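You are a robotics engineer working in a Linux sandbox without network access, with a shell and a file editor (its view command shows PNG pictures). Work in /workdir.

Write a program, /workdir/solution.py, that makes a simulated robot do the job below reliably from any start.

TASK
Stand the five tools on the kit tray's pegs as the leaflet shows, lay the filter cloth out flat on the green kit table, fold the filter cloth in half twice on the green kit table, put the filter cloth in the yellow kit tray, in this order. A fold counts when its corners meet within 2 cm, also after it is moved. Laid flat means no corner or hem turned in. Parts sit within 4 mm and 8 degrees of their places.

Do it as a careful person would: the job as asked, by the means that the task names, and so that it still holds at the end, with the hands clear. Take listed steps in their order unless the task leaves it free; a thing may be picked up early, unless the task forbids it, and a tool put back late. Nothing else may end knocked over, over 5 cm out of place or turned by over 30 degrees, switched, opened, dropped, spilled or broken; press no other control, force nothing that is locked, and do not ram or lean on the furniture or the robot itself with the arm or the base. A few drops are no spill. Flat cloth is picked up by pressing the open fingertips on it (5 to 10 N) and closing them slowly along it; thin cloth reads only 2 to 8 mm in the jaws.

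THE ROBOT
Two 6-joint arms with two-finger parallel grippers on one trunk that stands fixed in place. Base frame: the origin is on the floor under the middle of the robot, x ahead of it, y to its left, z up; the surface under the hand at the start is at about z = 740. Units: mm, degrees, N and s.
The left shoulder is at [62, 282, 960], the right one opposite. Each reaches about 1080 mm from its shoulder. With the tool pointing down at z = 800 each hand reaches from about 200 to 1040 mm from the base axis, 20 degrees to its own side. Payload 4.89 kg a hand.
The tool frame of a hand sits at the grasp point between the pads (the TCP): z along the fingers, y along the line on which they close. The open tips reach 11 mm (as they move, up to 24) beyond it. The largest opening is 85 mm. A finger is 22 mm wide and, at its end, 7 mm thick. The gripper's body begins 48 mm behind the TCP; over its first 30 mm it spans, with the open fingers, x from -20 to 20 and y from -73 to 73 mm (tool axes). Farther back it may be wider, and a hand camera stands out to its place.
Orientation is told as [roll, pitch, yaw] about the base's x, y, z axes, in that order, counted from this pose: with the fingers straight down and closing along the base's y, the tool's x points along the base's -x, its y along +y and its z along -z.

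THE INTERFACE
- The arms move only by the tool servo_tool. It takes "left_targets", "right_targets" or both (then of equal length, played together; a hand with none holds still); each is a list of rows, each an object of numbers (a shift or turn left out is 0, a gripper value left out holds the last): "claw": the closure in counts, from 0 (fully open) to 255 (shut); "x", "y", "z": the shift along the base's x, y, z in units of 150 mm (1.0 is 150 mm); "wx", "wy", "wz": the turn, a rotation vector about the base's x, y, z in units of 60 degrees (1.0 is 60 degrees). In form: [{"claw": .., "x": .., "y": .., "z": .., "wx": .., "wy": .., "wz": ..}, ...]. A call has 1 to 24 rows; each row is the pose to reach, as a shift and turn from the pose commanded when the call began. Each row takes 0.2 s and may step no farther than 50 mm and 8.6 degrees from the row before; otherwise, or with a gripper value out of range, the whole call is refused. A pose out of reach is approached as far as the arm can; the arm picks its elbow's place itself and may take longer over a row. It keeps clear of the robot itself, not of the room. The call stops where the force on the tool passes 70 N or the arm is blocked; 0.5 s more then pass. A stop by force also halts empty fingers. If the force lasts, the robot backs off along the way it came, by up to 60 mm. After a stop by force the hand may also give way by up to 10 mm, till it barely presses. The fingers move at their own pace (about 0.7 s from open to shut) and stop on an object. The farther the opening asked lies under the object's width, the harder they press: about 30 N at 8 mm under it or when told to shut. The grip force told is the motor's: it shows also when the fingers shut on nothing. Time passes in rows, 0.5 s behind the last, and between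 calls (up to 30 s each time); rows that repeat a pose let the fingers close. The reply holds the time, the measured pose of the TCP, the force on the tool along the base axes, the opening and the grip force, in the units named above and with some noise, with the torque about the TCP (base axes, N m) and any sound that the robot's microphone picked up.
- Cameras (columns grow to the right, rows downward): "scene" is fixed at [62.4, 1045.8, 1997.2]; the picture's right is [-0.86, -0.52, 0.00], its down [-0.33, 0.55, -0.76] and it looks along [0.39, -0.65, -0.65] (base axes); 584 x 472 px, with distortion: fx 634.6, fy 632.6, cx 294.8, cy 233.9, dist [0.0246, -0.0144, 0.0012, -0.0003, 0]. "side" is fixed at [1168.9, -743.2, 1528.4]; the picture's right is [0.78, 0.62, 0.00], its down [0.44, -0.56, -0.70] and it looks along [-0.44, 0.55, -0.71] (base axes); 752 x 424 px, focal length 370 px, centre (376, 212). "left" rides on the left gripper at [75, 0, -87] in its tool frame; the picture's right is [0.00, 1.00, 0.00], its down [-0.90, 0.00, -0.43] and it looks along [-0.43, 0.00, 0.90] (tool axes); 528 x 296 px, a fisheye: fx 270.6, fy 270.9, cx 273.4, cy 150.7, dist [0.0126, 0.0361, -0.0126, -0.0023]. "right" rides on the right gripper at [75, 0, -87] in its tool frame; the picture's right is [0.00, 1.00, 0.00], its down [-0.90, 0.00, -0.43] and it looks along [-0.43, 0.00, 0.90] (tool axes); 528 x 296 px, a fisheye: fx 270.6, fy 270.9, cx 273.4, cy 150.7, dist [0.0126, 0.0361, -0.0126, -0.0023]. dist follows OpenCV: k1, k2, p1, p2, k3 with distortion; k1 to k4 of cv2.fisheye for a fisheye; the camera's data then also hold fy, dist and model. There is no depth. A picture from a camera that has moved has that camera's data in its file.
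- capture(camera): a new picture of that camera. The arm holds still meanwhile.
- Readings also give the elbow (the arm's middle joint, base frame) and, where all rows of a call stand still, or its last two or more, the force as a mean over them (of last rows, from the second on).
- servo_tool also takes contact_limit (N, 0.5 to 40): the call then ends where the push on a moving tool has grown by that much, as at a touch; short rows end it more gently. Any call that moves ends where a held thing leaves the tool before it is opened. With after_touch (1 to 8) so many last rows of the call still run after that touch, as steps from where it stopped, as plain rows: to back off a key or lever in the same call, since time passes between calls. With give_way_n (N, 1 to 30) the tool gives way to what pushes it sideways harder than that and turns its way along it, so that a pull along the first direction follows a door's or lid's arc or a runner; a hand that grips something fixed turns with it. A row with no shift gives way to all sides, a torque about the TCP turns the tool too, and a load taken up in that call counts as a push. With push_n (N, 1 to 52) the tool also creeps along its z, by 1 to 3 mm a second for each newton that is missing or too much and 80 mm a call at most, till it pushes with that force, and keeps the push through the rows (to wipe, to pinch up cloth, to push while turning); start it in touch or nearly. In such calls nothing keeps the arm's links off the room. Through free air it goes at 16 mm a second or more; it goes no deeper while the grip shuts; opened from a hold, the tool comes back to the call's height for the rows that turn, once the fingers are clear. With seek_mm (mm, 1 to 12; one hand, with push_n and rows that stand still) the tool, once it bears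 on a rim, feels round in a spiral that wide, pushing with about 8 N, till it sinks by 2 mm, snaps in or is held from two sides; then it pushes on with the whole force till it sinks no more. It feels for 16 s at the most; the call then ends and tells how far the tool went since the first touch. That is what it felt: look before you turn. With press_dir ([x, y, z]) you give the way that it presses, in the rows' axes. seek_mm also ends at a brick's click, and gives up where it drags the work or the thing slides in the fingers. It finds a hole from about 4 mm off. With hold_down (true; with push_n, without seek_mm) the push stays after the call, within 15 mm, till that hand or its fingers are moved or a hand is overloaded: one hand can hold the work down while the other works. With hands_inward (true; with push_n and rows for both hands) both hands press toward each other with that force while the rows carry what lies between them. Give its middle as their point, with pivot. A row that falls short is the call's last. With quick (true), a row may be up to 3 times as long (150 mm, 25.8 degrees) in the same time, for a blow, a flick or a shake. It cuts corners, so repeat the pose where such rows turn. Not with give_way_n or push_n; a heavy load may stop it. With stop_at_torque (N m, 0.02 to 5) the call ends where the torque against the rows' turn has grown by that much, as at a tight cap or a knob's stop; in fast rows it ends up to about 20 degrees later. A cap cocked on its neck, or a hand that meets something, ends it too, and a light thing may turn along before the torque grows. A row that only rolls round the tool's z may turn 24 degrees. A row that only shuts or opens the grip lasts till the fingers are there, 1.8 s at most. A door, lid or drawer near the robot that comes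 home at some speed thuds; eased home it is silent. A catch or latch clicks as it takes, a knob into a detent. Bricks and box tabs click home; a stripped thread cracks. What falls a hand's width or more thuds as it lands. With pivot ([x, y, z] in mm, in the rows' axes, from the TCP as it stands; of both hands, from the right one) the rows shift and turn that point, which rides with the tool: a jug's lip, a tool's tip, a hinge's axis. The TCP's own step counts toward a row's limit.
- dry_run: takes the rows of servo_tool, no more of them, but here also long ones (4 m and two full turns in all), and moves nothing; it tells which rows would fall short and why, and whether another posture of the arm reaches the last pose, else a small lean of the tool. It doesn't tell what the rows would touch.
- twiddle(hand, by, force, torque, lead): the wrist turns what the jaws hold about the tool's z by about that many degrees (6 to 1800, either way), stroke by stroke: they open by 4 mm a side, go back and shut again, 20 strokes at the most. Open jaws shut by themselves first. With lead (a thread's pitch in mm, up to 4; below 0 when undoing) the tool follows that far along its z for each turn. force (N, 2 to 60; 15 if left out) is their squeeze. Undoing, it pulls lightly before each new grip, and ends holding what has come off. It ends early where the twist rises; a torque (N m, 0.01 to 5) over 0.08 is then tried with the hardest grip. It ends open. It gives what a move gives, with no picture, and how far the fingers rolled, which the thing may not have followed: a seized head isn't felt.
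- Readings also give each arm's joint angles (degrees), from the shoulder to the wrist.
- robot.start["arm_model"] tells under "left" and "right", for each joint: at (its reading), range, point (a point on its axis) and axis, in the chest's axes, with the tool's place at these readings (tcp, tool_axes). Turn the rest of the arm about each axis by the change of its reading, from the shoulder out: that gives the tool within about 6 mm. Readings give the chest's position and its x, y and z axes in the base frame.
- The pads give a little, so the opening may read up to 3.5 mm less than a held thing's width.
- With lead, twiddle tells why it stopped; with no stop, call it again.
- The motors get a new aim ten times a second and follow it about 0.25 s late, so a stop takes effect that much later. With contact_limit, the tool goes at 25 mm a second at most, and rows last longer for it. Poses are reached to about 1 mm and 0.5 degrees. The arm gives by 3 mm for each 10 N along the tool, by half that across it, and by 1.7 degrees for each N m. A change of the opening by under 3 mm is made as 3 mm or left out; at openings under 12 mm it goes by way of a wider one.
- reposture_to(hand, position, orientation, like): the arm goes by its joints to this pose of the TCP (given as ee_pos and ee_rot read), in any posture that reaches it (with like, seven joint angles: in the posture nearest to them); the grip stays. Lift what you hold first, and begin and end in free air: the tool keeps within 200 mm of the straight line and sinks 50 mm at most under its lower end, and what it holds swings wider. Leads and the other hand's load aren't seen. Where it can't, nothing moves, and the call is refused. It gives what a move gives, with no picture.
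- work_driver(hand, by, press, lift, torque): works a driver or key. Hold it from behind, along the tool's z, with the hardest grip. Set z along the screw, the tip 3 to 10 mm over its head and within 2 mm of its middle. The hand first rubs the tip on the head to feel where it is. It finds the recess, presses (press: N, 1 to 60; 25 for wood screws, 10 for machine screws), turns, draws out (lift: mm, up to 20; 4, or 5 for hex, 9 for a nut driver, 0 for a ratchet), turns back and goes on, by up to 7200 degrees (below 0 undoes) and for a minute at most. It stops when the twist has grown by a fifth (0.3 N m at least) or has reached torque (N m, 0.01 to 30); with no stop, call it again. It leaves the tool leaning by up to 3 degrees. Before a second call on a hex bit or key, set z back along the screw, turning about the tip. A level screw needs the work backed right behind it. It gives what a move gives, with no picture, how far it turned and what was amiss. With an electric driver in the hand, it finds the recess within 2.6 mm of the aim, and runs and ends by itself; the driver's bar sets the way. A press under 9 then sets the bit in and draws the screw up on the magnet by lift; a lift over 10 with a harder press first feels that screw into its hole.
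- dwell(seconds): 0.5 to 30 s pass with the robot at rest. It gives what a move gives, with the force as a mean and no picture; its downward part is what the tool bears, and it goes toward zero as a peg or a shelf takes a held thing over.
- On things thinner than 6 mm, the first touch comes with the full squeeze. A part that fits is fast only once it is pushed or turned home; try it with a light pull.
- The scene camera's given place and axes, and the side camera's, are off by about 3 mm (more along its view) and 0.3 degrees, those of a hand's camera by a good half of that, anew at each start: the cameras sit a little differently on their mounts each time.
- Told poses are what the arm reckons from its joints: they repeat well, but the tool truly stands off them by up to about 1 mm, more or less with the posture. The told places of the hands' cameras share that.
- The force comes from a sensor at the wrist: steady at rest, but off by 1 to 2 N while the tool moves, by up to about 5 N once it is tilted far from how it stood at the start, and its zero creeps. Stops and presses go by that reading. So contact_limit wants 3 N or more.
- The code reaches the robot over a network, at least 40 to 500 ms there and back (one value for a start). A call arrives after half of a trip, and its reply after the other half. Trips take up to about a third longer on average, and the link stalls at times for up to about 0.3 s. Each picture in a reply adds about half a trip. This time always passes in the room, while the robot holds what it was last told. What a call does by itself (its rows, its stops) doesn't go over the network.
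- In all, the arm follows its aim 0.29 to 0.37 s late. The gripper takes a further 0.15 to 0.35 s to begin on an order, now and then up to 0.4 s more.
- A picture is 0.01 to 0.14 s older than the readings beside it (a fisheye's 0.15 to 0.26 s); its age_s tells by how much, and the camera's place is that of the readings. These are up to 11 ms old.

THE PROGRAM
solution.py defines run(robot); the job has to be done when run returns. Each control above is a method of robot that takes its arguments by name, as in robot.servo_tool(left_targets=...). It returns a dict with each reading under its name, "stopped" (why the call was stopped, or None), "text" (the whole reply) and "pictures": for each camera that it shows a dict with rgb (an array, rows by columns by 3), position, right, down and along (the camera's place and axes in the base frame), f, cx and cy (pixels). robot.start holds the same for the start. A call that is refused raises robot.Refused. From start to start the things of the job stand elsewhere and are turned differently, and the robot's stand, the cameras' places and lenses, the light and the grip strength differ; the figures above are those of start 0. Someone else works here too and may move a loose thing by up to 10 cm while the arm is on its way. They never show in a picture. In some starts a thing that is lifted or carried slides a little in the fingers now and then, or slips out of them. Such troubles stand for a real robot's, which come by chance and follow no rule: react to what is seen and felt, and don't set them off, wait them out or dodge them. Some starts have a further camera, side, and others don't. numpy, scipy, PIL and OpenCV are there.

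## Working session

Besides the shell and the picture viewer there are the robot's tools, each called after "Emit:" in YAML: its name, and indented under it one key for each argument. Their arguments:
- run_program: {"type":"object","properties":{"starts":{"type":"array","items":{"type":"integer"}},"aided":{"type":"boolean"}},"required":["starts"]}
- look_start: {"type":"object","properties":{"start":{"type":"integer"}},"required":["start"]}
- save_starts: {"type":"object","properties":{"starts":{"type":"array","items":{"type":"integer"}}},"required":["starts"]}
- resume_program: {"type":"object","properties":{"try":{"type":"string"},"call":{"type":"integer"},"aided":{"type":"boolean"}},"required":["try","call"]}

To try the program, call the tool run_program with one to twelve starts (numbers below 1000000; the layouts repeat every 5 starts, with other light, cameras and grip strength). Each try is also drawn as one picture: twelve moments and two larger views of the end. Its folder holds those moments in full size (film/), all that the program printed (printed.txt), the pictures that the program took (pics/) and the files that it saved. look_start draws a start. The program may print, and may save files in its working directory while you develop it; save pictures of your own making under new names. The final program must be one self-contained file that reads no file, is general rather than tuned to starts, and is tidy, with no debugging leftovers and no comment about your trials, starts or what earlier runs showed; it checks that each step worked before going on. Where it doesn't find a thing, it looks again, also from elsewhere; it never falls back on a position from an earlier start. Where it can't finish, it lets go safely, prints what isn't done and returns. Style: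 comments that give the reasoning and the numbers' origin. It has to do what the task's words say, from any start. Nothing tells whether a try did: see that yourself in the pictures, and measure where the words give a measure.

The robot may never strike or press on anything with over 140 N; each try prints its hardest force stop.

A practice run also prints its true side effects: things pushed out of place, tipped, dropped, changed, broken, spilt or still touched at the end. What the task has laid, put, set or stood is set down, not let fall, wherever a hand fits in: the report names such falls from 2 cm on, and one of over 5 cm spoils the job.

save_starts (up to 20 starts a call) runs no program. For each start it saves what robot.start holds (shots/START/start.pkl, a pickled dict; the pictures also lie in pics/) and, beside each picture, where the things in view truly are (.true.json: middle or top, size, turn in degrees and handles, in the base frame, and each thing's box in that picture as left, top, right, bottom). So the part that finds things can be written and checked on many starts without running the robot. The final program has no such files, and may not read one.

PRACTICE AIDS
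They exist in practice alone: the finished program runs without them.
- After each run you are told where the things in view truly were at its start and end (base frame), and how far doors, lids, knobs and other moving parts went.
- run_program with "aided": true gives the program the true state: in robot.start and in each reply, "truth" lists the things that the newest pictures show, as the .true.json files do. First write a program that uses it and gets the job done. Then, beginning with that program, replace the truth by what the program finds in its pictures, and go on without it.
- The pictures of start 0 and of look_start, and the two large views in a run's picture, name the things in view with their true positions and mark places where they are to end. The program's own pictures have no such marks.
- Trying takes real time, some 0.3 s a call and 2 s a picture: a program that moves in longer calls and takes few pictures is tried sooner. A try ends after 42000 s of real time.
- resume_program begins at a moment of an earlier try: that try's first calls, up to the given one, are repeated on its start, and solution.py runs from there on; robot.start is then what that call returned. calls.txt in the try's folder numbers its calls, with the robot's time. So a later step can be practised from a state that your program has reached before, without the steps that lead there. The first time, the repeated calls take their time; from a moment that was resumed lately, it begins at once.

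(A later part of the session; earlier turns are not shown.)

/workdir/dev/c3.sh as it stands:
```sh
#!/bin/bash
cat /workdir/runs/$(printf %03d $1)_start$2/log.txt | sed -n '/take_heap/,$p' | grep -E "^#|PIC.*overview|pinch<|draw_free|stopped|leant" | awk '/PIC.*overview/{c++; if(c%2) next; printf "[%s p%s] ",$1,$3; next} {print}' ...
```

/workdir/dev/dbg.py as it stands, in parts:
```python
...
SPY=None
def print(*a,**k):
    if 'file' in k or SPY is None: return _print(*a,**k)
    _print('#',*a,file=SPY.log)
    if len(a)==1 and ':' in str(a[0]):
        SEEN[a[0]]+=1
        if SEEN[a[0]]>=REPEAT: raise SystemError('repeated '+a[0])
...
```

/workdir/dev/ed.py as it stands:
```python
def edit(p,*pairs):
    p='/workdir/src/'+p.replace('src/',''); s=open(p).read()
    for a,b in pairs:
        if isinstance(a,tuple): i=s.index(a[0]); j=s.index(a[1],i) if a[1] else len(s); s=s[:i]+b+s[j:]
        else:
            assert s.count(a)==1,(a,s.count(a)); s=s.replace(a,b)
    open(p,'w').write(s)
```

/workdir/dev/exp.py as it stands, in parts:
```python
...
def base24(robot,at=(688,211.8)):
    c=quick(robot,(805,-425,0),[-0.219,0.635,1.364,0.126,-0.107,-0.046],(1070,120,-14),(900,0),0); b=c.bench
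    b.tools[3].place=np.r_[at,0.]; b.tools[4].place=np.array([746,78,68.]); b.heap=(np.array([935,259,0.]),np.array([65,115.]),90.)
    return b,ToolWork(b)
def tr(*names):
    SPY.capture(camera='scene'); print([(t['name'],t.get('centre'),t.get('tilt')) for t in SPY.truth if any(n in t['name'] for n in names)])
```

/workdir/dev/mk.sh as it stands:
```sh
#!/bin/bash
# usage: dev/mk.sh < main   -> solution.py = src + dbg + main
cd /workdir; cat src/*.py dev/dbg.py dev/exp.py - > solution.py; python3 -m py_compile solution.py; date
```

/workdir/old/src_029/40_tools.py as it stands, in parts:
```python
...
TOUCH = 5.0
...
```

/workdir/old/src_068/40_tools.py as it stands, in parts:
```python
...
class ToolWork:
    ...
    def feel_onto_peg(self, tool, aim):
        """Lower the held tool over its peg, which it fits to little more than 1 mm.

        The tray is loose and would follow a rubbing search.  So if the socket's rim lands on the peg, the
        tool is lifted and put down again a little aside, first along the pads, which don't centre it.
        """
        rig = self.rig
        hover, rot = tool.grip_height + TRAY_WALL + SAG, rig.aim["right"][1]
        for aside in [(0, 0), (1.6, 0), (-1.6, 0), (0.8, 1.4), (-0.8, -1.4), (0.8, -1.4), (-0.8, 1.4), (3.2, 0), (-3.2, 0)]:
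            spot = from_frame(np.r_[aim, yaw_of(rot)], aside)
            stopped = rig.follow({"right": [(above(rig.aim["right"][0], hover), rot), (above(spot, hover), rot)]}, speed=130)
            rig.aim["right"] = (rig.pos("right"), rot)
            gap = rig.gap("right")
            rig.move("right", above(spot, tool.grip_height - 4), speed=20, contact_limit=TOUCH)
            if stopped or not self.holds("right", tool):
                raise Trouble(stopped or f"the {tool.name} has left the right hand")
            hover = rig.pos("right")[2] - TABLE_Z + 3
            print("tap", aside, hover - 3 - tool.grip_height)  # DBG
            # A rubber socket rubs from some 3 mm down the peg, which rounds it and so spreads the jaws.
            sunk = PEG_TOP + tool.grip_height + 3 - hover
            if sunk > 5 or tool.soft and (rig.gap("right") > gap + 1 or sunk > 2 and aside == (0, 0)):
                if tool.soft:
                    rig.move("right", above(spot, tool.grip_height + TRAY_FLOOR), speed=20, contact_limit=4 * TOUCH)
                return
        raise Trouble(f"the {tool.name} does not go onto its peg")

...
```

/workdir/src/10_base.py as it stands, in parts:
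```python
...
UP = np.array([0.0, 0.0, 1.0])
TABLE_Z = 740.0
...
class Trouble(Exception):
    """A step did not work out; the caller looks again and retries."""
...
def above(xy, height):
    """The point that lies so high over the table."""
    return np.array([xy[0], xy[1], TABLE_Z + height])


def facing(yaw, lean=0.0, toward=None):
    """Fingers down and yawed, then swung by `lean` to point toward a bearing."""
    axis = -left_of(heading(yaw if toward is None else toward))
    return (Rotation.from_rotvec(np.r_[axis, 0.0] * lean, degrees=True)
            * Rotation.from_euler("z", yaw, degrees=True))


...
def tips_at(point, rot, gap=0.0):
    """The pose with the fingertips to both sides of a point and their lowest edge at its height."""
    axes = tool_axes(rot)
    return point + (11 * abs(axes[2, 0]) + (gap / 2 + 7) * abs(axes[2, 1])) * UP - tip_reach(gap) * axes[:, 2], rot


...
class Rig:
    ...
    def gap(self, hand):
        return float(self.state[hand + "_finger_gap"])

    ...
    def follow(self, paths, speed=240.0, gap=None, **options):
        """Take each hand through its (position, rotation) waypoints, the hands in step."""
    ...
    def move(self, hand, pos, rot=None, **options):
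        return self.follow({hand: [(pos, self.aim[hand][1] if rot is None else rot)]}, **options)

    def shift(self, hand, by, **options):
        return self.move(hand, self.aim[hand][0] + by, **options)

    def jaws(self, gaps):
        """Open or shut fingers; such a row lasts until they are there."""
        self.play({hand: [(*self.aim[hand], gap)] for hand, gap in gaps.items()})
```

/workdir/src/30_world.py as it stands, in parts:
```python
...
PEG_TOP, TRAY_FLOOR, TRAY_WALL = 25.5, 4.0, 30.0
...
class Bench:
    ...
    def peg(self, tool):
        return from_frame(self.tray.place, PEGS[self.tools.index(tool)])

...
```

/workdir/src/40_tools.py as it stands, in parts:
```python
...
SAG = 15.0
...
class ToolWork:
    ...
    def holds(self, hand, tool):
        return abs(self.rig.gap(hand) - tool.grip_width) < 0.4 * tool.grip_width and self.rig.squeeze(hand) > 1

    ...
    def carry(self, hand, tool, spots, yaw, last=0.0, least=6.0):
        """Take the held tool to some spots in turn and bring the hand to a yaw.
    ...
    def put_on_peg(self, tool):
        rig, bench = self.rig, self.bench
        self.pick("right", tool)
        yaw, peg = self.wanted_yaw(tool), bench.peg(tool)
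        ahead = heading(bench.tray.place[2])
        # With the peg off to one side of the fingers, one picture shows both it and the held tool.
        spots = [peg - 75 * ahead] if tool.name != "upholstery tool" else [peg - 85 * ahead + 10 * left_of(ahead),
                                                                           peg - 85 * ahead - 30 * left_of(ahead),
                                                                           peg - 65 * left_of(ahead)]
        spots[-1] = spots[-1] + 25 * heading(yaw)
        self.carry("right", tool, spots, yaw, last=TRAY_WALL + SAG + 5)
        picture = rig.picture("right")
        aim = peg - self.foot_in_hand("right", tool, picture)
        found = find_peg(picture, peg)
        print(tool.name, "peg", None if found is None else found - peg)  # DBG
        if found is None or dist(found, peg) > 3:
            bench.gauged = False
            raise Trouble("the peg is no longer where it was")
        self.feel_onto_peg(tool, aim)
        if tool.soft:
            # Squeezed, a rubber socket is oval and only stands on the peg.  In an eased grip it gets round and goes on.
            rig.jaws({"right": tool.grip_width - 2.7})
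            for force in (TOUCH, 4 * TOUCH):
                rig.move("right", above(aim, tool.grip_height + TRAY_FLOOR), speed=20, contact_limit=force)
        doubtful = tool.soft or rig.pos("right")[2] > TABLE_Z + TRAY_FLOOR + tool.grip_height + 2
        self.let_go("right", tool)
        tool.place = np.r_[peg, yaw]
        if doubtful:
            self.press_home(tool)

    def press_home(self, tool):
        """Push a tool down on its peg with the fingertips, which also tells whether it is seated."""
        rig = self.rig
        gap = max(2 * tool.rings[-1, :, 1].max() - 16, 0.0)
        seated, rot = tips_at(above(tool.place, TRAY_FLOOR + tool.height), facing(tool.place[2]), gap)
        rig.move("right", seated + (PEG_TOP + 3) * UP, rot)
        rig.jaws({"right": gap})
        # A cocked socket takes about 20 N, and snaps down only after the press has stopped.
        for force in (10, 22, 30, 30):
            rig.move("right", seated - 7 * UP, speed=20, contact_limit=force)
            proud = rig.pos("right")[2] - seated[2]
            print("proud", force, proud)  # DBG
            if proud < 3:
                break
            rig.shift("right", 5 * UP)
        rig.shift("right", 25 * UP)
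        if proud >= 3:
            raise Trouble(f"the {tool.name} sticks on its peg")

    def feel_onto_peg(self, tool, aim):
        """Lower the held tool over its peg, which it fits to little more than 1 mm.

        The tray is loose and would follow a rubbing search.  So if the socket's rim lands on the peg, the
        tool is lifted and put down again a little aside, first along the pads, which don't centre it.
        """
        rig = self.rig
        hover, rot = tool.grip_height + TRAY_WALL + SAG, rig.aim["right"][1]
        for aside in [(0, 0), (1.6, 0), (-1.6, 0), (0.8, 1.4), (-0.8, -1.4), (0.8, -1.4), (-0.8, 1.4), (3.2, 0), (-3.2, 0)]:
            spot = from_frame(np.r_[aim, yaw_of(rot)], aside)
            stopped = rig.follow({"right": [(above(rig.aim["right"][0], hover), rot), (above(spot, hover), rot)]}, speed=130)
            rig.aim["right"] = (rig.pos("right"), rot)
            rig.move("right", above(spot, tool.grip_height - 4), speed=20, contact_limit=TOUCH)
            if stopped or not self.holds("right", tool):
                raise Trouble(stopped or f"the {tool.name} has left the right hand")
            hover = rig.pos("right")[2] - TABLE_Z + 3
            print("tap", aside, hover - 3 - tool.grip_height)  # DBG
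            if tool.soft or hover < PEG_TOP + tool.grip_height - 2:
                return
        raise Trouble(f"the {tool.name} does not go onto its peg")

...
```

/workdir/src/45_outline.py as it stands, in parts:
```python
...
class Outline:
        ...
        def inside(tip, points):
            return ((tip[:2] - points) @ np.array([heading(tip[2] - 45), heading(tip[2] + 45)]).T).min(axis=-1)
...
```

```bash
cd /workdir; cat runs/079_start24/log.txt | grep -v PIC | sed -E 's/\[0,-10,7.\] //; s/stopped in row//; s/\(right hand\)//' | cut -c1-120
```

```text
1 t142/2 jaws R [643.9,211.5,60.8] F[-1,0,1] g24.4/32
2 t146/7 carry R [719.8,150.1,65.4] F[-2,1,-1] g24.0/32
# ===== in 31.3
3 t147/9  R [719.5,150.4,61.9] F[-1,1,0] g24.0/32  2 : TOUCH
4 t148/10  R [719.7,150.3,61.9] F[-4,2,4] g24.4/31
5 t150/12 jaws R [719.8,150.2,61.8] F[-2,1,-1] g32.4/3
6 t150/14  R [719.8,150.2,65.1] F[-1,0,-1] g32.4/3
7 t152/16  R [780.0,149.8,64.8] F[-2,0,-2] g32.4/3
8 t154/18  R [720.1,149.6,65.0] F[-1,0,-1] g32.4/3
# 32.4 3.2
# [('stepped adaptor', [720.0, 150.0, 784.0], 0)]
10 t157/24  R [720.3,149.8,60.9] F[-2,1,-1] g32.4/3  2 : TOUCH
11 t158/26 jaws R [720.2,149.8,61.1] F[-2,1,-1] g52.0/0
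12 t159/27  R [720.3,149.5,60.2] F[-2,1,0] g52.0/0
13 t160/28 jaws R [720.3,149.4,60.6] F[-1,0,1] g24.0/31
14 t161/30  R [720.1,149.3,65.8] F[-2,1,-1] g24.0/32
# ===== in 32.0
15 t162/31  R [720.1,149.4,60.6] F[-2,0,0] g24.0/32  2 : TOUCH
16 t163/33  R [720.1,150.2,60.8] F[-1,0,0] g24.0/32
17 t165/35 jaws R [719.9,150.4,59.6] F[-2,0,-1] g32.9/2
18 t166/37  R [720.0,150.2,64.3] F[-1,0,-1] g32.9/2
19 t167/39  R [780.1,150.1,64.8] F[-2,0,-1] g32.9/2
20 t169/42  R [719.0,149.8,64.2] F[-2,0,-1] g32.9/2
# 32.9 1.8
# [('stepped adaptor', [719.0, 150.0, 786.0], 0)]
22 t172/46  R [720.0,150.4,58.3] F[-2,0,3] g32.9/3
23 t173/48 jaws R [720.2,150.5,55.9] F[-1,0,-1] g52.0/0
24 t174/49  R [718.8,150.1,60.2] F[-1,0,-1] g52.0/0
25 t176/51 jaws R [718.8,150.0,60.7] F[-2,0,0] g24.0/32
26 t177/53  R [718.9,150.3,64.5] F[-1,0,-2] g24.0/32
# ===== in 30.6
27 t178/55  R [718.8,150.6,60.6] F[-2,0,1] g24.0/32  2 : TOUCH
28 t179/56  R [718.8,150.2,60.6] F[-1,2,2] g24.0/31
29 t181/59 jaws R [718.9,150.0,59.8] F[-2,1,0] g27.1/0
30 t182/61  R [718.7,149.8,64.8] F[-2,0,-1] g26.8/17
31 t185/65  R [779.3,149.9,65.2] F[-1,0,-1] g32.4/0
32 t187/68  R [718.6,149.3,64.5] F[-1,0,-1] g33.1/12
# 32.4 3.9
# [('stepped adaptor', [719.0, 150.0, 781.0], 0)]
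34 t190/73  R [718.7,149.4,64.2] F[-2,0,0] g31.2/2  2 : TOUCH
35 t191/76 jaws R [718.7,149.4,64.6] F[-2,0,-1] g52.0/0
36 t192/77  R [719.9,150.6,60.5] F[-1,0,0] g52.0/0
37 t194/79 jaws R [719.8,150.4,60.8] F[-2,0,1] g24.0/32
38 t195/81  R [719.6,150.4,64.9] F[-2,1,-1] g24.0/32
# ===== out 31.3
39 t196/83  R [719.7,150.5,60.8] F[-2,1,0] g24.0/32  2 : TOUCH
40 t197/84  R [719.2,150.5,60.8] F[0,1,1] g24.0/32
41 t198/87 jaws R [718.8,150.2,59.4] F[-2,0,-1] g37.9/0
42 t200/90 jaws R [718.7,150.1,59.8] F[-2,0,-1] g32.9/2  1 : the held thing left the tool
43 t202/93  R [718.7,150.1,65.7] F[-2,0,-1] g34.0/0
44 t204/96  R [778.7,150.0,65.4] F[-2,0,-1] g32.4/3
45 t205/99  R [718.8,149.9,64.6] F[-2,1,0] g32.4/3
# 32.4 3.3
# [('stepped adaptor', [718.0, 149.0, 781.0], 0)]
47 t208/105  R [718.6,149.8,64.2] F[-1,0,-1] g31.9/4  2 : TOUCH
48 t210/107 jaws R [718.5,149.8,64.3] F[-1,0,-1] g52.0/0
49 t210/108  R [718.6,148.8,60.3] F[-2,0,0] g52.0/0
50 t212/109 jaws R [718.6,148.7,60.5] F[-2,1,0] g24.0/32
51 t213/111  R [718.4,148.6,65.5] F[-1,0,-1] g24.0/32
# ===== out 32.0
52 t214/113  R [718.5,148.7,60.3] F[-2,0,0] g24.0/32  2 : TOUCH
53 t215/114  R [717.2,149.8,60.5] F[-1,0,0] g24.0/32
54 t216/116 jaws R [717.3,149.8,60.5] F[-1,0,0] g37.9/0
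55 t218/119 jaws R [717.6,149.8,59.6] F[-1,1,-1] g33.1/1  1 : the held thing left the tool
56 t220/122  R [717.6,148.7,65.0] F[-2,0,-1] g33.6/2
57 t222/124  R [777.4,149.0,65.5] F[-3,0,0] g31.6/7
58 t223/127  R [717.8,148.7,64.9] F[-2,0,-1] g31.6/7
# 31.6 6.0
# [('stepped adaptor', [717.0, 148.0, 783.0], 7)]
60 t226/131  R [717.4,149.0,64.1] F[-2,0,-1] g31.6/6  2 : TOUCH
61 t228/133 jaws R [717.8,149.1,64.5] F[-2,1,-1] g51.6/0
62 t228/134  R [718.2,147.9,60.3] F[-2,0,-1] g51.6/0
63 t231/137 jaws R [717.9,148.1,60.8] F[-2,0,0] g24.4/32
64 t232/139  R [717.9,148.0,65.8] F[-2,0,-1] g24.4/32
# ===== in 31.3
65 t233/141  R [717.9,148.2,60.8] F[-2,0,0] g24.4/32  2 : TOUCH
66 t234/142  R [716.8,147.8,60.6] F[0,0,2] g24.4/32
67 t235/145 jaws R [716.7,148.0,59.4] F[-1,0,-1] g32.4/3
68 t236/147  R [716.9,147.9,64.5] F[-2,0,-1] g32.4/3
69 t238/150  R [776.1,147.3,64.3] F[-2,1,-1] g32.4/3
70 t240/153  R [716.3,147.3,65.2] F[-1,0,-1] g32.4/3
# 32.4 2.9
# [('stepped adaptor', [716.0, 148.0, 787.0], 1)]
72 t243/158  R [715.9,147.4,58.0] F[-2,0,-1] g40.8/0  2 : TOUCH
73 t244/159 jaws R [716.0,147.4,58.0] F[-2,0,-1] g52.0/0
74 t245/160  R [716.8,148.5,60.1] F[-1,0,-1] g52.0/0
75 t247/163 jaws R [716.9,148.5,60.4] F[-1,0,-1] g24.8/27
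76 t248/165  R [717.1,148.5,65.6] F[-1,0,-2] g24.8/27
# ===== in 32.0
77 t249/167  R [716.9,148.5,60.5] F[-1,0,0] g24.8/28  2 : TOUCH
78 t250/168  R [716.0,148.3,60.3] F[-2,0,-1] g24.8/27
79 t252/170 jaws R [716.0,147.9,60.0] F[-1,0,-1] g32.9/3
80 t252/171  R [716.0,148.0,65.0] F[-2,1,-1] g32.9/3
81 t254/173  R [775.4,147.5,64.2] F[-2,0,-1] g32.9/3
82 t256/176  R [715.8,147.4,64.5] F[-1,0,-1] g32.9/2
# 32.9 2.4
# [('stepped adaptor', [716.0, 147.0, 786.0], 0)]
84 t259/181  R [715.8,147.4,58.3] F[-2,0,-1] g32.9/3  2 : TOUCH
85 t260/183 jaws R [716.0,147.5,59.4] F[-2,0,-1] g51.6/0
86 t261/184  R [715.8,147.5,60.4] F[-2,0,-1] g51.6/0
87 t263/186 jaws R [715.8,147.4,60.7] F[-1,0,0] g24.0/32
88 t264/188  R [715.8,147.3,65.6] F[-1,0,-2] g24.0/32
# ===== out 32.5
89 t266/189  R [715.7,147.2,60.6] F[-1,0,0] g24.0/32  2 : TOUCH
90 t266/191  R [716.4,147.6,60.6] F[-3,0,2] g24.0/31
91 t268/193 jaws R [716.4,147.3,60.2] F[-2,0,-1] g37.9/0
92 t269/195 jaws R [716.4,147.3,60.4] F[-2,0,0] g32.9/2
93 t270/196  R [716.4,147.3,64.9] F[-1,0,-2] g32.9/2
94 t272/198  R [776.1,147.3,64.8] F[-2,0,-1] g32.9/2
95 t273/202  R [716.4,146.8,64.7] F[-1,0,-2] g32.9/2
# 32.9 1.9
# [('stepped adaptor', [716.0, 146.0, 785.0], 0)]
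97 t276/207  R [716.3,146.9,59.1] F[-2,0,-1] g32.9/2  2 : TOUCH
98 t278/209 jaws R [716.3,146.9,59.2] F[-2,0,-1] g51.6/0
99 t279/210  R [716.2,146.9,60.4] F[-2,0,-1] g51.6/0
100 t281/212 jaws R [716.0,146.0,61.1] F[-2,1,1] g24.0/32
101 t282/214  R [716.0,146.1,64.8] F[-2,1,-1] g24.0/32
```

```bash
cd /workdir/dev; python3 - <<'E'
from ed import edit
edit('40_tools.py',
(('''        if tool.soft:
            # Squeezed, a rubber''','        doubtful ='),''),
('''        self.carry("right", tool, spots, yaw, last=TRAY_WALL + SAG + 5)
''','''        self.carry("right", tool, spots, yaw, last=TRAY_WALL + SAG + 5)
        if tool.soft:
            self.ease_grip(tool)
'''),
('''    def press_home(self, tool):
''','''    def ease_grip(self, tool):
        """The full squeeze presses a rubber socket oval, too narrow for its peg.  So the tool is rested on the
        tray's floor while the jaws open to a grip of some 3 N, which is steady only when it is reached from inside.
        """
        hover = self.rig.aim["right"][0]
        self.rig.move("right", above(hover, tool.grip_height - 2), speed=25, contact_limit=TOUCH)
        self.rig.jaws({"right": tool.grip_width - 2.4})
        if self.rig.move("right", hover, speed=70) or not self.holds("right", tool):
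            raise Trouble(f"the {tool.name} has left the right hand")

    def right_up(self, tool):
        """Close the fingers about the mouth of a tool that is cocked on its peg, across the row and then along it."""
        width = 2 * tool.half_mouth
        for turn in (0, 90):
            pos, rot = tips_at(above(tool.place, TRAY_FLOOR + tool.height + 1), facing(tool.place[2] - 90 + turn), width)
            self.rig.follow({"right": [(above(self.rig.aim["right"][0], pos[2] - TABLE_Z + 30), self.rig.aim["right"][1]),
                                       (pos + 30 * UP, rot)]}, gap=width + 40)
            self.rig.move("right", pos, speed=25, contact_limit=TOUCH)
            self.rig.jaws({"right": width})
            self.rig.jaws({"right": width + 10})

    def press_home(self, tool):
'''),
('''            rig.move("right", above(spot, tool.grip_height - 4)''','''            gap = rig.gap("right")
            rig.move("right", above(spot, tool.grip_height - 4)'''),
('''            if tool.soft or hover < PEG_TOP + tool.grip_height - 2:
                return
''','''            # A rubber socket rubs from some 3 mm down the peg, which rounds it and so spreads the jaws.
            sunk = PEG_TOP + tool.grip_height + 3 - hover
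            if sunk > 5 or tool.soft and (rig.gap("right") > gap + 1 or sunk > 3 and aside == (0, 0)):
                if tool.soft:
                    rig.move("right", above(spot, tool.grip_height + TRAY_FLOOR), speed=20, contact_limit=4 * TOUCH)
                return
'''))
edit('40_tools.py',('2 * tool.half_mouth','2 * tool.rings[-1, :, 1].max()'))
E
cd ..; dev/mk.sh <<'E'
LIMIT=900; REPEAT=19
def run(robot):
    b,w=base24(robot,(644,211.3)); rig=b.rig; t=b.tools[3]
    rig.jaws({'right':0.0}); w.held='right'
    pick=w.pick; w.pick=lambda h,t:None
    fih=w.foot_in_hand
    def A(): tr('adaptor','kit tray'); return [x for x in SPY.truth if 'adaptor' in x['name']][0]
    for i,off in enumerate(((0,0),(0,-1.5),(0,1.5),(0,2.5),(0,-2.5),(2,0))):
        print('=====',off)
        w.foot_in_hand=lambda *a: fih(*a)-off
        try: w.put_on_peg(t)
        except Trouble as e:
            print('trouble',e)
            if 'sticks' in str(e):
                A(); w.right_up(t); A(); w.press_home(t)
        a=A()
        if a['tilt']>15: return
        z=a['foot_top_z'][0]-740
        rot=facing(90,10); peg=np.array(a['centre'][:2])
        rig.jaws({'right':52})
        rig.move('right',above(rig.aim['right'][0],130))
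        rig.move('right',above(peg,130),rot)
        rig.move('right',above(peg,t.grip_height+z),rot,speed=60)
        rig.jaws({'right':0})
        rig.move('right',above(peg,t.grip_height+45),rot,speed=40)
        spot=b.peg(t)-[95,0]
        rig.move('right',above(spot,t.grip_height+45),rot,speed=100)
        rig.move('right',above(spot,t.grip_height-4),rot,speed=25,contact_limit=TOUCH)
        rig.jaws({'right':52})
        t.place=np.r_[A()['centre'][:2],0.]
        rig.move('right',above(t.place,t.grip_height+4),rot)
        rig.jaws({'right':0}); w.held='right'
E
```

```text
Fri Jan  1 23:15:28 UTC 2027
```

Emit:
resume_program:
  try: "071_start24"
  call: 80
  aided: true

```text
start 24: the program ran to its end; ended at 304 s after 103 calls; force stops 0; side effects: wk adaptor is still touched; picture: runs/080_start24/film.png
truly, at the start (base frame, mm): crevice tool middle [817.0, 353.0, 807.0], turned -112.0 degrees; blower cone middle [734.0, 161.0, 792.0], turned -83.0 degrees; dusting brush middle [802.0, 238.0, 778.0], turned -73.0 degrees; stepped adaptor middle [644.0, 212.0, 781.0], turned -99.0 degrees; upholstery tool middle [746.0, 78.0, 777.0], turned -112.0 degrees; filter cloth middle [935.0, 259.0, 762.0], its own corners [[880.0, 209.0, 741.0], [946.0, 144.0, 741.0], [991.0, 259.0, 791.0], [870.0, 377.0, 748.0]], 20% lying open; green kit table top [965.0, -100.0, 740.0], turned -90.0 degrees; yellow kit tray top [762.0, -425.0, 744.0], turned -90.0 degrees; kit tray middle [805.0, -425.0, 755.0], turned -90.0 degrees
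truly, at the end (base frame, mm): crevice tool middle [918.0, -325.0, 811.0], turned -90.0 degrees; blower cone middle [918.0, -369.0, 796.0], turned -48.0 degrees; dusting brush middle [918.0, -423.0, 782.0], turned -49.0 degrees; stepped adaptor middle [824.0, -475.0, 785.0], turned -90.0 degrees; upholstery tool middle [746.0, 78.0, 777.0], turned -112.0 degrees; filter cloth middle [935.0, 259.0, 762.0], its own corners [[880.0, 209.0, 741.0], [946.0, 144.0, 741.0], [991.0, 259.0, 791.0], [870.0, 377.0, 748.0]], 20% lying open; green kit table top [965.0, -100.0, 740.0], turned -90.0 degrees; yellow kit tray top [763.0, -425.0, 744.0], turned -90.0 degrees; kit tray middle [805.0, -425.0, 755.0], turned -90.0 degrees; tool kit leaflet middle [1173.0, -359.0, 873.0], turned -108.0 degrees
```

```bash
cd /workdir; cat runs/080_start24/log.txt | grep -v PIC | grep -E "^#|ease|feel_onto|right_up" | grep -v -E "carry|let_go" | sed -E "s/stopped in row//; s/\(right hand\)//; s/<put_on_peg//; s/\('yellow kit tray', None, None\), //" | cut -c1-130
```

```text
# ===== (0, 0)
6 t163/32 ease_grip R [843.0,-451.3,68.1] [0,-10,90] F[-2,0,1] g24.0/32  11 : TOUCH
7 t164/34 jaws<ease_grip R [843.0,-451.3,68.1] [0,-10,90] F[-1,0,0] g32.9/3
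8 t167/38 ease_grip R [842.8,-451.4,109.8] [0,-10,90] F[-2,0,-1] g31.9/0
# trouble the stepped adaptor has left the right hand
# [('stepped adaptor', [842.0, -451.0, 785.0], 0), ('kit tray', [805.0, -425.0, 755.0], 0)]
# [('stepped adaptor', [822.0, -476.0, 785.0], 0), ('kit tray', [805.0, -425.0, 755.0], 0)]
# ===== (0, -1.5)
# trouble the stepped adaptor has left the right hand
# [('stepped adaptor', [840.0, -455.0, 790.0], 5), ('kit tray', [805.0, -425.0, 755.0], 0)]
# [('stepped adaptor', [823.0, -477.0, 785.0], 0), ('kit tray', [805.0, -425.0, 755.0], 0)]
# ===== (0, 1.5)
37 t208/101 ease_grip R [843.4,-451.6,64.6] [0,-10,90] F[-1,0,0] g24.0/32  11 : TOUCH
38 t209/104 jaws<ease_grip R [843.4,-451.5,64.5] [0,-10,90] F[-2,0,0] g32.9/2
39 t211/108 ease_grip R [843.3,-451.8,110.1] [0,-10,90] F[-2,0,-1] g31.9/0
# trouble the stepped adaptor has left the right hand
# [('stepped adaptor', [843.0, -451.0, 785.0], 0), ('kit tray', [805.0, -425.0, 755.0], 0)]
# [('stepped adaptor', [823.0, -476.0, 785.0], 0), ('kit tray', [805.0, -425.0, 755.0], 0)]
# ===== (0, 2.5)
54 t233/144 ease_grip R [843.1,-451.9,64.3] [0,-10,90] F[-2,0,0] g24.0/32  11 : TOUCH
55 t235/146 jaws<ease_grip R [843.1,-452.0,64.2] [0,-10,90] F[-2,0,-1] g32.9/2
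56 t237/149 ease_grip R [843.2,-451.2,110.1] [0,-10,90] F[-2,0,-1] g31.9/0
# trouble the stepped adaptor has left the right hand
# [('stepped adaptor', [843.0, -452.0, 785.0], 0), ('kit tray', [805.0, -425.0, 755.0], 0)]
# [('stepped adaptor', [823.0, -476.0, 785.0], 0), ('kit tray', [805.0, -425.0, 755.0], 0)]
# ===== (0, -2.5)
71 t258/182 ease_grip R [842.8,-452.2,64.2] [0,-10,90] F[-1,0,0] g24.0/32  11 : TOUCH
72 t259/184 jaws<ease_grip R [842.8,-452.2,64.1] [0,-10,90] F[-2,0,0] g32.9/2
73 t262/188 ease_grip R [843.2,-451.2,110.0] [0,-10,90] F[-1,0,-1] g31.9/0
# trouble the stepped adaptor has left the right hand
# [('stepped adaptor', [843.0, -450.0, 785.0], 0), ('kit tray', [805.0, -425.0, 755.0], 0)]
# [('stepped adaptor', [823.0, -476.0, 785.0], 0), ('kit tray', [805.0, -425.0, 755.0], 0)]
# ===== (2, 0)
88 t282/222 ease_grip R [843.7,-451.6,64.0] [0,-10,90] F[-2,1,0] g24.0/32  11 : TOUCH
89 t284/226 jaws<ease_grip R [843.6,-451.6,63.9] [0,-10,90] F[-2,1,0] g31.9/4
90 t285/228 ease_grip R [842.8,-451.2,107.6] [0,-10,90] F[-2,1,-1] g31.9/0  4 : the held thing left the tool
# trouble the stepped adaptor has left the right hand
# [('stepped adaptor', [843.0, -452.0, 785.0], 0), ('kit tray', [805.0, -425.0, 755.0], 0)]
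# [('stepped adaptor', [823.0, -475.0, 785.0], 0), ('kit tray', [805.0, -425.0, 755.0], 0)]
```

```bash
cd /workdir; sed -n 8,32p runs/080_start24/log.txt | grep -v PIC | sed -E "s/stopped in row//; s/\(right hand\)//; s/<put_on_peg//" | cut -c1-130; dev/mk.sh <<'E'
LIMIT=900; REPEAT=19
def run(robot):
    b,w=base24(robot,(644,211.3)); rig=b.rig; t=b.tools[3]
    rig.jaws({'right':0.0}); w.held='right'
    w.carry('right',t,[np.array([720,150.])],77)
    def A(): tr('adaptor'); return [x for x in SPY.truth if 'adaptor' in x['name']][0]
    for ask,speed,steps in ((31.6,25,(6,12,20,30,45)),(31.3,20,(45,)),(31.3,70,(45,)),(31.0,25,(20,45))):
        print('=====',ask,speed)
        here=rig.aim['right'][0]
        rig.move('right',above(here,t.grip_height-2),speed=25,contact_limit=TOUCH)
        rig.jaws({'right':ask})
        for h in steps:
            rig.move('right',above(here,t.grip_height+h),speed=speed); a=A()
        rig.move('right',above(rig.aim['right'][0],t.grip_height-2),speed=25,contact_limit=TOUCH)
        rig.jaws({'right':52})
        rig.move('right',above(a['centre'],t.grip_height))
        rig.jaws({'right':0})
        rig.shift('right',5*UP)
E
```

```text
7 t164/34 jaws<ease_grip R [843.0,-451.3,68.1] [0,-10,90] F[-1,0,0] g32.9/3
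8 t167/38 ease_grip R [842.8,-451.4,109.8] [0,-10,90] F[-2,0,-1] g31.9/0
# trouble the stepped adaptor has left the right hand
# [('stepped adaptor', [842.0, -451.0, 785.0], 0), ('yellow kit tray', None, None), ('kit tray', [805.0, -425.0, 755.0], 0)]
10 t168/40 jaws R [842.8,-451.4,109.8] [0,-10,90] F[-2,0,-1] g52.0/0
11 t169/41  R [842.5,-451.4,129.4] [0,-10,90] F[-1,0,-1] g52.0/0
12 t170/41  R [841.6,-451.3,129.5] [0,-10,90] F[-2,0,0] g52.0/0
13 t172/43  R [841.6,-451.3,63.3] [0,-10,90] F[-1,0,0] g52.0/0
14 t173/46 jaws R [841.8,-451.5,64.1] [0,-10,90] F[-2,0,1] g24.0/31
15 t175/49  R [841.7,-451.5,105.0] [0,-10,90] F[-1,0,-1] g24.4/31
16 t176/50  R [823.0,-475.7,104.7] [0,-10,90] F[-1,0,-1] g24.0/32
17 t179/55  R [822.4,-476.5,63.9] [0,-10,90] F[-1,0,0] g24.0/32  10 : TOUCH
18 t180/57 jaws R [822.4,-476.5,63.9] [0,-10,90] F[-1,0,0] g52.0/0
# [('stepped adaptor', [822.0, -476.0, 785.0], 0), ('yellow kit tray', None, None), ('kit tray', [805.0, -425.0, 755.0], 0)]
20 t181/59  R [822.3,-476.0,63.8] [0,-10,90] F[-1,1,-1] g52.0/0
21 t184/63 jaws R [822.4,-475.5,64.8] [0,-10,90] F[-1,0,0] g24.0/32
# ===== (0, -1.5)
22 t186/67 carry R [843.2,-451.0,110.1] [0,-10,90] F[-2,0,-1] g18.0/31
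# trouble the stepped adaptor has left the right hand
# [('stepped adaptor', [840.0, -455.0, 790.0], 5), ('yellow kit tray', None, None), ('kit tray', [805.0, -425.0, 755.0], 0)]
24 t187/71 jaws R [843.2,-451.0,110.1] [0,-10,90] F[-2,0,0] g52.4/0
25 t188/72  R [843.0,-451.1,130.2] [0,-10,90] F[-2,1,0] g52.4/0
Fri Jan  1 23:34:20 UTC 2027
```

Emit:
resume_program:
  try: "071_start24"
  call: 80
  aided: true

```text
start 24: the program ran to its end; ended at 204 s after 48 calls; force stops 0; side effects: wk adaptor is still touched; picture: runs/081_start24/film.png
truly, at the start (base frame, mm): crevice tool middle [817.0, 353.0, 807.0], turned -112.0 degrees; blower cone middle [734.0, 161.0, 792.0], turned -83.0 degrees; dusting brush middle [802.0, 238.0, 778.0], turned -73.0 degrees; stepped adaptor middle [644.0, 212.0, 781.0], turned -99.0 degrees; upholstery tool middle [746.0, 78.0, 777.0], turned -112.0 degrees; filter cloth middle [935.0, 259.0, 762.0], its own corners [[880.0, 209.0, 741.0], [946.0, 144.0, 741.0], [991.0, 259.0, 791.0], [870.0, 377.0, 748.0]], 20% lying open; green kit table top [965.0, -100.0, 740.0], turned -90.0 degrees; yellow kit tray top [762.0, -425.0, 744.0], turned -90.0 degrees; kit tray middle [805.0, -425.0, 755.0], turned -90.0 degrees
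truly, at the end (base frame, mm): crevice tool middle [917.0, -325.0, 811.0], turned -90.0 degrees; blower cone middle [918.0, -369.0, 796.0], turned -48.0 degrees; dusting brush middle [918.0, -423.0, 782.0], turned -49.0 degrees; stepped adaptor middle [719.0, 148.0, 786.0], turned -103.0 degrees; upholstery tool middle [746.0, 78.0, 777.0], turned -112.0 degrees; filter cloth middle [935.0, 259.0, 762.0], its own corners [[880.0, 209.0, 741.0], [946.0, 144.0, 741.0], [991.0, 259.0, 791.0], [870.0, 377.0, 748.0]], 20% lying open; green kit table top [965.0, -100.0, 740.0], turned -90.0 degrees; yellow kit tray top [762.0, -425.0, 744.0], turned -90.0 degrees; cloth bin middle [1070.0, 120.0, 762.0], turned -104.0 degrees
```

```bash
cd /workdir; cat runs/081_start24/log.txt | grep -v PIC | sed -E 's/\[0,-10,7.\] //; s/stopped in row//; s/\(right hand\)//' | cut -c1-120
```

```text
1 t142/3 jaws R [643.9,211.5,60.8] F[-1,0,1] g24.4/32
2 t146/9 carry R [720.0,149.8,65.4] F[-2,1,-1] g24.4/32
# ===== 31.6 25
3 t147/12  R [719.9,150.0,60.7] F[-2,1,0] g24.4/32  2 : TOUCH
4 t148/13 jaws R [719.9,150.0,60.6] F[-2,1,0] g33.1/3
5 t150/16  R [719.9,149.7,65.5] F[-2,0,-1] g35.2/0
# [('stepped adaptor', [720.0, 150.0, 781.0], 0)]
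7 t152/19  R [720.0,150.0,72.0] F[-2,0,-1] g32.9/3
# [('stepped adaptor', [720.0, 150.0, 781.0], 0)]
9 t154/22  R [720.1,150.1,80.3] F[-1,0,-1] g31.9/0  2 : the held thing left the tool
# [('stepped adaptor', [719.0, 147.0, 781.0], 0)]
11 t155/24  R [719.9,150.0,89.8] F[-1,0,-1] g31.9/0
# [('stepped adaptor', [719.0, 147.0, 781.0], 0)]
13 t156/26  R [720.1,149.7,105.1] F[-2,1,-1] g31.9/0
# [('stepped adaptor', [719.0, 147.0, 781.0], 0)]
15 t159/29  R [720.8,150.0,74.1] F[-1,1,-1] g31.9/1  9 : TOUCH
16 t160/31 jaws R [720.0,149.7,74.6] F[-1,0,0] g52.0/0
17 t161/31  R [718.1,146.5,61.0] F[-1,0,0] g52.0/0
18 t163/34 jaws R [718.1,146.4,61.4] F[-1,0,1] g24.0/32
19 t164/36  R [718.1,146.4,65.3] F[-1,1,-1] g24.0/32
# ===== 31.3 20
20 t165/38  R [718.0,146.4,61.2] F[-1,0,1] g24.0/31  2 : TOUCH
21 t166/40 jaws R [718.0,146.4,61.1] F[-1,0,0] g32.4/3
22 t169/44  R [718.9,146.9,105.1] F[-2,0,-2] g32.4/4
# [('stepped adaptor', [719.0, 148.0, 825.0], 0)]
24 t172/49  R [719.1,147.3,61.0] F[-1,0,1] g32.4/3  10 : TOUCH
25 t173/51 jaws R [719.1,147.3,61.0] F[-1,0,0] g52.0/0
26 t174/52  R [719.0,148.1,59.8] F[-1,0,0] g52.0/0
27 t176/55 jaws R [719.0,148.0,60.3] F[-2,0,1] g24.0/32
28 t177/56  R [719.1,147.9,65.2] F[-1,0,-1] g24.0/32
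# ===== 31.3 70
29 t178/58  R [718.9,148.0,60.2] F[-3,0,2] g24.0/32
30 t180/61 jaws R [718.9,148.0,60.1] F[-2,0,-1] g32.4/3
31 t182/64  R [719.0,147.9,104.9] F[-1,0,-2] g32.4/4
# [('stepped adaptor', [719.0, 148.0, 826.0], 0)]
33 t185/68  R [719.3,148.0,59.8] F[-2,0,0] g32.4/3  10 : TOUCH
34 t186/70 jaws R [719.3,148.0,59.8] F[-2,0,-1] g52.0/0
35 t187/71  R [719.3,147.9,59.8] F[-2,0,-1] g52.0/0
36 t189/73 jaws R [719.3,147.9,60.1] F[-2,0,0] g24.0/32
37 t190/74  R [719.0,148.0,65.2] F[-2,0,-1] g24.0/32
# ===== 31.0 25
38 t191/76  R [719.1,148.0,59.9] F[-2,0,0] g24.0/32  2 : TOUCH
39 t192/78 jaws R [719.1,148.0,59.8] F[-2,0,0] g32.4/4
40 t194/81  R [718.9,147.8,80.3] F[-1,0,-1] g30.8/0  5 : the held thing left the tool
# [('stepped adaptor', [719.0, 148.0, 781.0], 0)]
42 t196/83  R [719.0,148.0,105.1] F[-1,0,-1] g30.8/0
# [('stepped adaptor', [719.0, 148.0, 781.0], 0)]
44 t198/87  R [719.2,147.9,74.1] F[-2,0,-1] g30.8/0  9 : TOUCH
45 t200/89 jaws R [719.2,147.9,74.2] F[-2,0,-1] g52.0/0
46 t201/90  R [719.5,148.1,59.8] F[-2,0,0] g52.0/0
47 t203/93 jaws R [719.3,148.1,60.2] F[-2,0,0] g24.0/32
48 t204/94  R [719.2,147.8,65.5] F[-1,0,-2] g24.0/32
```

```bash
cd /workdir/dev; python3 - <<'E'
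from ed import edit
edit('40_tools.py',
('            self.ease_grip(tool)\n','            self.take_anew(tool)\n'),
('        self.feel_onto_peg(tool, aim)\n','        (self.ease_onto_peg if tool.soft else self.feel_onto_peg)(tool, aim)\n'),
(('    def ease_grip(self, tool):','    def right_up'),'''    def take_anew(self, tool):
        """Stand the held tool on the tray's floor for a moment, which undoes any tilt that it has got on the way."""
        rig, hover = self.rig, self.rig.aim["right"][0]
        rig.move("right", above(hover, tool.grip_height - 2), speed=25, contact_limit=TOUCH)
        rig.jaws({"right": tool.grip_width + 8})
        rig.move("right", above(hover, tool.grip_height + TRAY_FLOOR))
        rig.jaws({"right": 0.0})
        if rig.move("right", hover, speed=70) or not self.holds("right", tool):
            raise Trouble(f"the {tool.name} has left the right hand")

    def ease_onto_peg(self, tool, aim):
        """Squeezed, a rubber socket is oval and too narrow for its peg.  A grip of 3 N leaves it round but
        soon loses it, so the jaws open to that only just over the peg.
        """
        rig = self.rig
        rig.move("right", above(aim, tool.grip_height + TRAY_WALL + SAG), speed=130)
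        if rig.move("right", above(aim, tool.grip_height + PEG_TOP + 3), speed=20, contact_limit=TOUCH):
            rig.shift("right", 3 * UP)
        if not self.holds("right", tool):
            raise Trouble(f"the {tool.name} has left the right hand")
        rig.jaws({"right": tool.grip_width - 2.7})
        for _ in range(2):
            rig.move("right", above(aim, tool.grip_height + TRAY_FLOOR), speed=20, contact_limit=TOUCH)

'''),
('''            gap = rig.gap("right")
            rig.move("right", above(spot, tool.grip_height - 4)''','''            rig.move("right", above(spot, tool.grip_height - 4)'''),
(('            # A rubber socket rubs from','        raise Trouble(f"the {tool.name} does not go onto'),'''            if hover < PEG_TOP + tool.grip_height - 2:
                return
'''))
E
cd ..; dev/mk.sh <<'E'
LIMIT=1200; REPEAT=19
def run(robot):
    b,w=base24(robot,(644,211.3)); rig=b.rig; t=b.tools[3]
    rig.jaws({'right':0.0}); w.held='right'
    pick=w.pick; w.pick=lambda h,t:None
    fih=w.foot_in_hand
    def A(): tr('adaptor','kit tray'); return [x for x in SPY.truth if 'adaptor' in x['name']][0]
    ph=w.press_home
    def press(t):
        a=A()
        if 3<a['tilt']<20: w.right_up(t); A()
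        ph(t)
    w.press_home=press
    for i,off in enumerate(((0,0),(0,-1.2),(0,1.2),(0,2.5),(2,0),(0,-2.5))):
        print('=====',off)
        w.foot_in_hand=lambda *a: fih(*a)-off
        try: w.put_on_peg(t)
        except Trouble as e:
            print('trouble',e)
        a=A()
        if a['tilt']>15: return
        z=a['foot_top_z'][0]-740
        rot=facing(90,10); peg=np.array(a['centre'][:2])
        rig.jaws({'right':52})
        rig.move('right',above(rig.aim['right'][0],130))
        rig.move('right',above(peg,130),rot)
        rig.move('right',above(peg,t.grip_height+z),rot,speed=60)
        rig.jaws({'right':0})
        rig.move('right',above(peg,t.grip_height+45),rot,speed=40)
        spot=b.peg(t)-[95,0]
        rig.move('right',above(spot,t.grip_height+45),rot,speed=100)
        rig.move('right',above(spot,t.grip_height-4),rot,speed=25,contact_limit=TOUCH)
        rig.jaws({'right':52})
        t.place=np.r_[A()['centre'][:2],0.]
        rig.move('right',above(t.place,t.grip_height+4),rot)
        rig.jaws({'right':0}); w.held='right'
E
```

```text
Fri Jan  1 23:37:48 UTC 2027
```

Emit:
resume_program:
  try: "071_start24"
  call: 80
  aided: true

```text
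start 24: the program ran to its end; ended at 204 s after 37 calls; force stops 0; side effects: none; picture: runs/082_start24/film.png
truly, at the start (base frame, mm): crevice tool middle [817.0, 353.0, 807.0], turned -112.0 degrees; blower cone middle [734.0, 161.0, 792.0], turned -83.0 degrees; dusting brush middle [802.0, 238.0, 778.0], turned -73.0 degrees; stepped adaptor middle [644.0, 212.0, 781.0], turned -99.0 degrees; upholstery tool middle [746.0, 78.0, 777.0], turned -112.0 degrees; filter cloth middle [935.0, 259.0, 762.0], its own corners [[880.0, 209.0, 741.0], [946.0, 144.0, 741.0], [991.0, 259.0, 791.0], [870.0, 377.0, 748.0]], 20% lying open; green kit table top [965.0, -100.0, 740.0], turned -90.0 degrees; yellow kit tray top [762.0, -425.0, 744.0], turned -90.0 degrees; kit tray middle [805.0, -425.0, 755.0], turned -90.0 degrees
truly, at the end (base frame, mm): crevice tool middle [918.0, -324.0, 811.0], turned -90.0 degrees; blower cone middle [918.0, -369.0, 796.0], turned -48.0 degrees; dusting brush middle [918.0, -422.0, 782.0], turned -50.0 degrees; stepped adaptor middle [916.0, -505.0, 790.0], turned -68.0 degrees; upholstery tool middle [746.0, 78.0, 777.0], turned -112.0 degrees; filter cloth middle [935.0, 259.0, 762.0], its own corners [[880.0, 209.0, 741.0], [946.0, 144.0, 741.0], [991.0, 259.0, 791.0], [870.0, 377.0, 748.0]], 20% lying open; green kit table top [965.0, -100.0, 740.0], turned -90.0 degrees; yellow kit tray top [763.0, -424.0, 744.0], turned -90.0 degrees; kit tray middle [805.0, -424.0, 755.0], turned -90.0 degrees; tool kit leaflet middle [1173.0, -359.0, 873.0], turned -108.0 degrees
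```

```bash
cd /workdir; cat runs/082_start24/log.txt | grep -v PIC | grep -E "^#|ease|right_up" | grep -v -E "carry|let_go" | sed -E "s/stopped in row//; s/\(right hand\)//; s/<put_on_peg//; s/\('yellow kit tray', None, None\), //" | cut -c1-130
```

```text
# ===== (0, 0)
# trouble  20 : the held thing left the tool; the commanded pose is now the measured one
# [('stepped adaptor', [824.0, -333.0, 785.0], 2), ('kit tray', [805.0, -424.0, 755.0], 0)]
# [('stepped adaptor', [823.0, -476.0, 785.0], 0), ('kit tray', [805.0, -424.0, 755.0], 0)]
# ===== (0, -1.2)
# stepped adaptor seat [ 1.5 -2.8] 0.8663047945504945
# stepped adaptor peg [-1.  -0.4]
25 t189/76 ease_onto_peg R [917.7,-476.9,105.5] [0,-10,90] F[-2,0,-1] g24.0/32
26 t191/78 ease_onto_peg R [918.4,-476.8,88.2] [0,-10,90] F[-2,0,0] g24.0/32
27 t192/79 jaws<ease_onto_peg R [918.4,-476.8,88.4] [0,-10,90] F[-2,1,0] g30.8/0
28 t194/83 ease_onto_peg R [917.7,-476.9,65.3] [0,-10,90] F[-3,1,2] g31.2/1
29 t195/85 ease_onto_peg R [917.7,-477.0,65.1] [0,-10,90] F[-3,1,2] g31.2/1
# [('stepped adaptor', [916.0, -505.0, 790.0], 41), ('kit tray', [805.0, -424.0, 755.0], 0)]
# proud 10 -6.892442370217736
# [('stepped adaptor', [916.0, -505.0, 790.0], 41), ('kit tray', [805.0, -424.0, 755.0], 0)]
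```

```bash
cd /workdir/dev; python3 - <<'E'
from ed import edit
edit('40_tools.py',
('            self.take_anew(tool)\n','            self.ease_grip(tool)\n'),
('        (self.ease_onto_peg if tool.soft else self.feel_onto_peg)(tool, aim)\n','        self.feel_onto_peg(tool, aim)\n'),
(('    def take_anew(self, tool):','    def right_up'),'''    def ease_grip(self, tool):
        """The full squeeze presses a rubber socket oval, too narrow for its peg.  So the tool is rested on the
        tray's floor while the jaws open to a grip of some 3 N, which is steady only when it is reached from inside.
        """
        rig, spot = self.rig, self.rig.aim["right"][0]
        rig.move("right", above(spot, tool.grip_height - 2), speed=25, contact_limit=TOUCH)
        rig.jaws({"right": tool.grip_width - 2.7})
        if rig.move("right", above(spot, tool.grip_height + TRAY_WALL + 6), speed=70) or not self.holds("right", tool):
            raise Trouble(f"the {tool.name} has left the right hand")

'''),
('''        hover, rot = tool.grip_height + TRAY_WALL + SAG, rig.aim["right"][1]
''','''        hover, rot = rig.aim["right"][0][2] - TABLE_Z, rig.aim["right"][1]
'''),
('''            rig.move("right", above(spot, tool.grip_height - 4)''','''            gap = rig.gap("right")
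            rig.move("right", above(spot, tool.grip_height - 4)'''),
('''            if hover < PEG_TOP + tool.grip_height - 2:
                return
''','''            # A rubber socket rubs from some 3 mm down the peg, which rounds it and so spreads the jaws.
            sunk = PEG_TOP + tool.grip_height + 3 - hover
            if sunk > 5 or tool.soft and (rig.gap("right") > gap + 1 or sunk > 3 and aside == (0, 0)):
                if tool.soft:
                    rig.move("right", above(spot, tool.grip_height + TRAY_FLOOR), speed=20, contact_limit=2 * TOUCH)
                return
'''))
E
cd ..; python3 - <<'E'
s=open('/workdir/solution.py').read(); open('/workdir/tmp/main.txt','w').write(s[s.rindex('LIMIT=1200; REPEAT=19'):].replace("((0,0),(0,-1.2),(0,1.2),(0,2.5),(2,0),(0,-2.5))","((0,0),(0,0),(0,2.5),(0,-1.2),(0,1.2),(2,0),(0,-2.5))"))
E
dev/mk.sh < tmp/main.txt
```

```text
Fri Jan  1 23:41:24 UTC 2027
```

Emit:
resume_program:
  try: "071_start24"
  call: 80
  aided: true

```text
start 24: the program ran to its end; ended at 373 s after 162 calls; force stops 0; side effects: wk adaptor is still touched; picture: runs/083_start24/film.png
truly, at the start (base frame, mm): crevice tool middle [817.0, 353.0, 807.0], turned -112.0 degrees; blower cone middle [734.0, 161.0, 792.0], turned -83.0 degrees; dusting brush middle [802.0, 238.0, 778.0], turned -73.0 degrees; stepped adaptor middle [644.0, 212.0, 781.0], turned -99.0 degrees; upholstery tool middle [746.0, 78.0, 777.0], turned -112.0 degrees; filter cloth middle [935.0, 259.0, 762.0], its own corners [[880.0, 209.0, 741.0], [946.0, 144.0, 741.0], [991.0, 259.0, 791.0], [870.0, 377.0, 748.0]], 20% lying open; green kit table top [965.0, -100.0, 740.0], turned -90.0 degrees; yellow kit tray top [762.0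, -425.0, 744.0], turned -90.0 degrees; kit tray middle [805.0, -425.0, 755.0], turned -90.0 degrees
truly, at the end (base frame, mm): crevice tool middle [915.0, -325.0, 811.0], turned -90.0 degrees; blower cone middle [915.0, -369.0, 796.0], turned -48.0 degrees; dusting brush middle [915.0, -423.0, 782.0], turned -49.0 degrees; stepped adaptor middle [823.0, -477.0, 785.0], turned -90.0 degrees; upholstery tool middle [746.0, 78.0, 777.0], turned -112.0 degrees; filter cloth middle [935.0, 259.0, 762.0], its own corners [[880.0, 209.0, 741.0], [946.0, 144.0, 741.0], [991.0, 259.0, 791.0], [870.0, 377.0, 748.0]], 20% lying open; green kit table top [965.0, -100.0, 740.0], turned -90.0 degrees; yellow kit tray top [759.0, -424.0, 744.0], turned -90.0 degrees; kit tray middle [802.0, -424.0, 755.0], turned -90.0 degrees; tool kit leaflet middle [1173.0, -359.0, 873.0], turned -108.0 degrees
```

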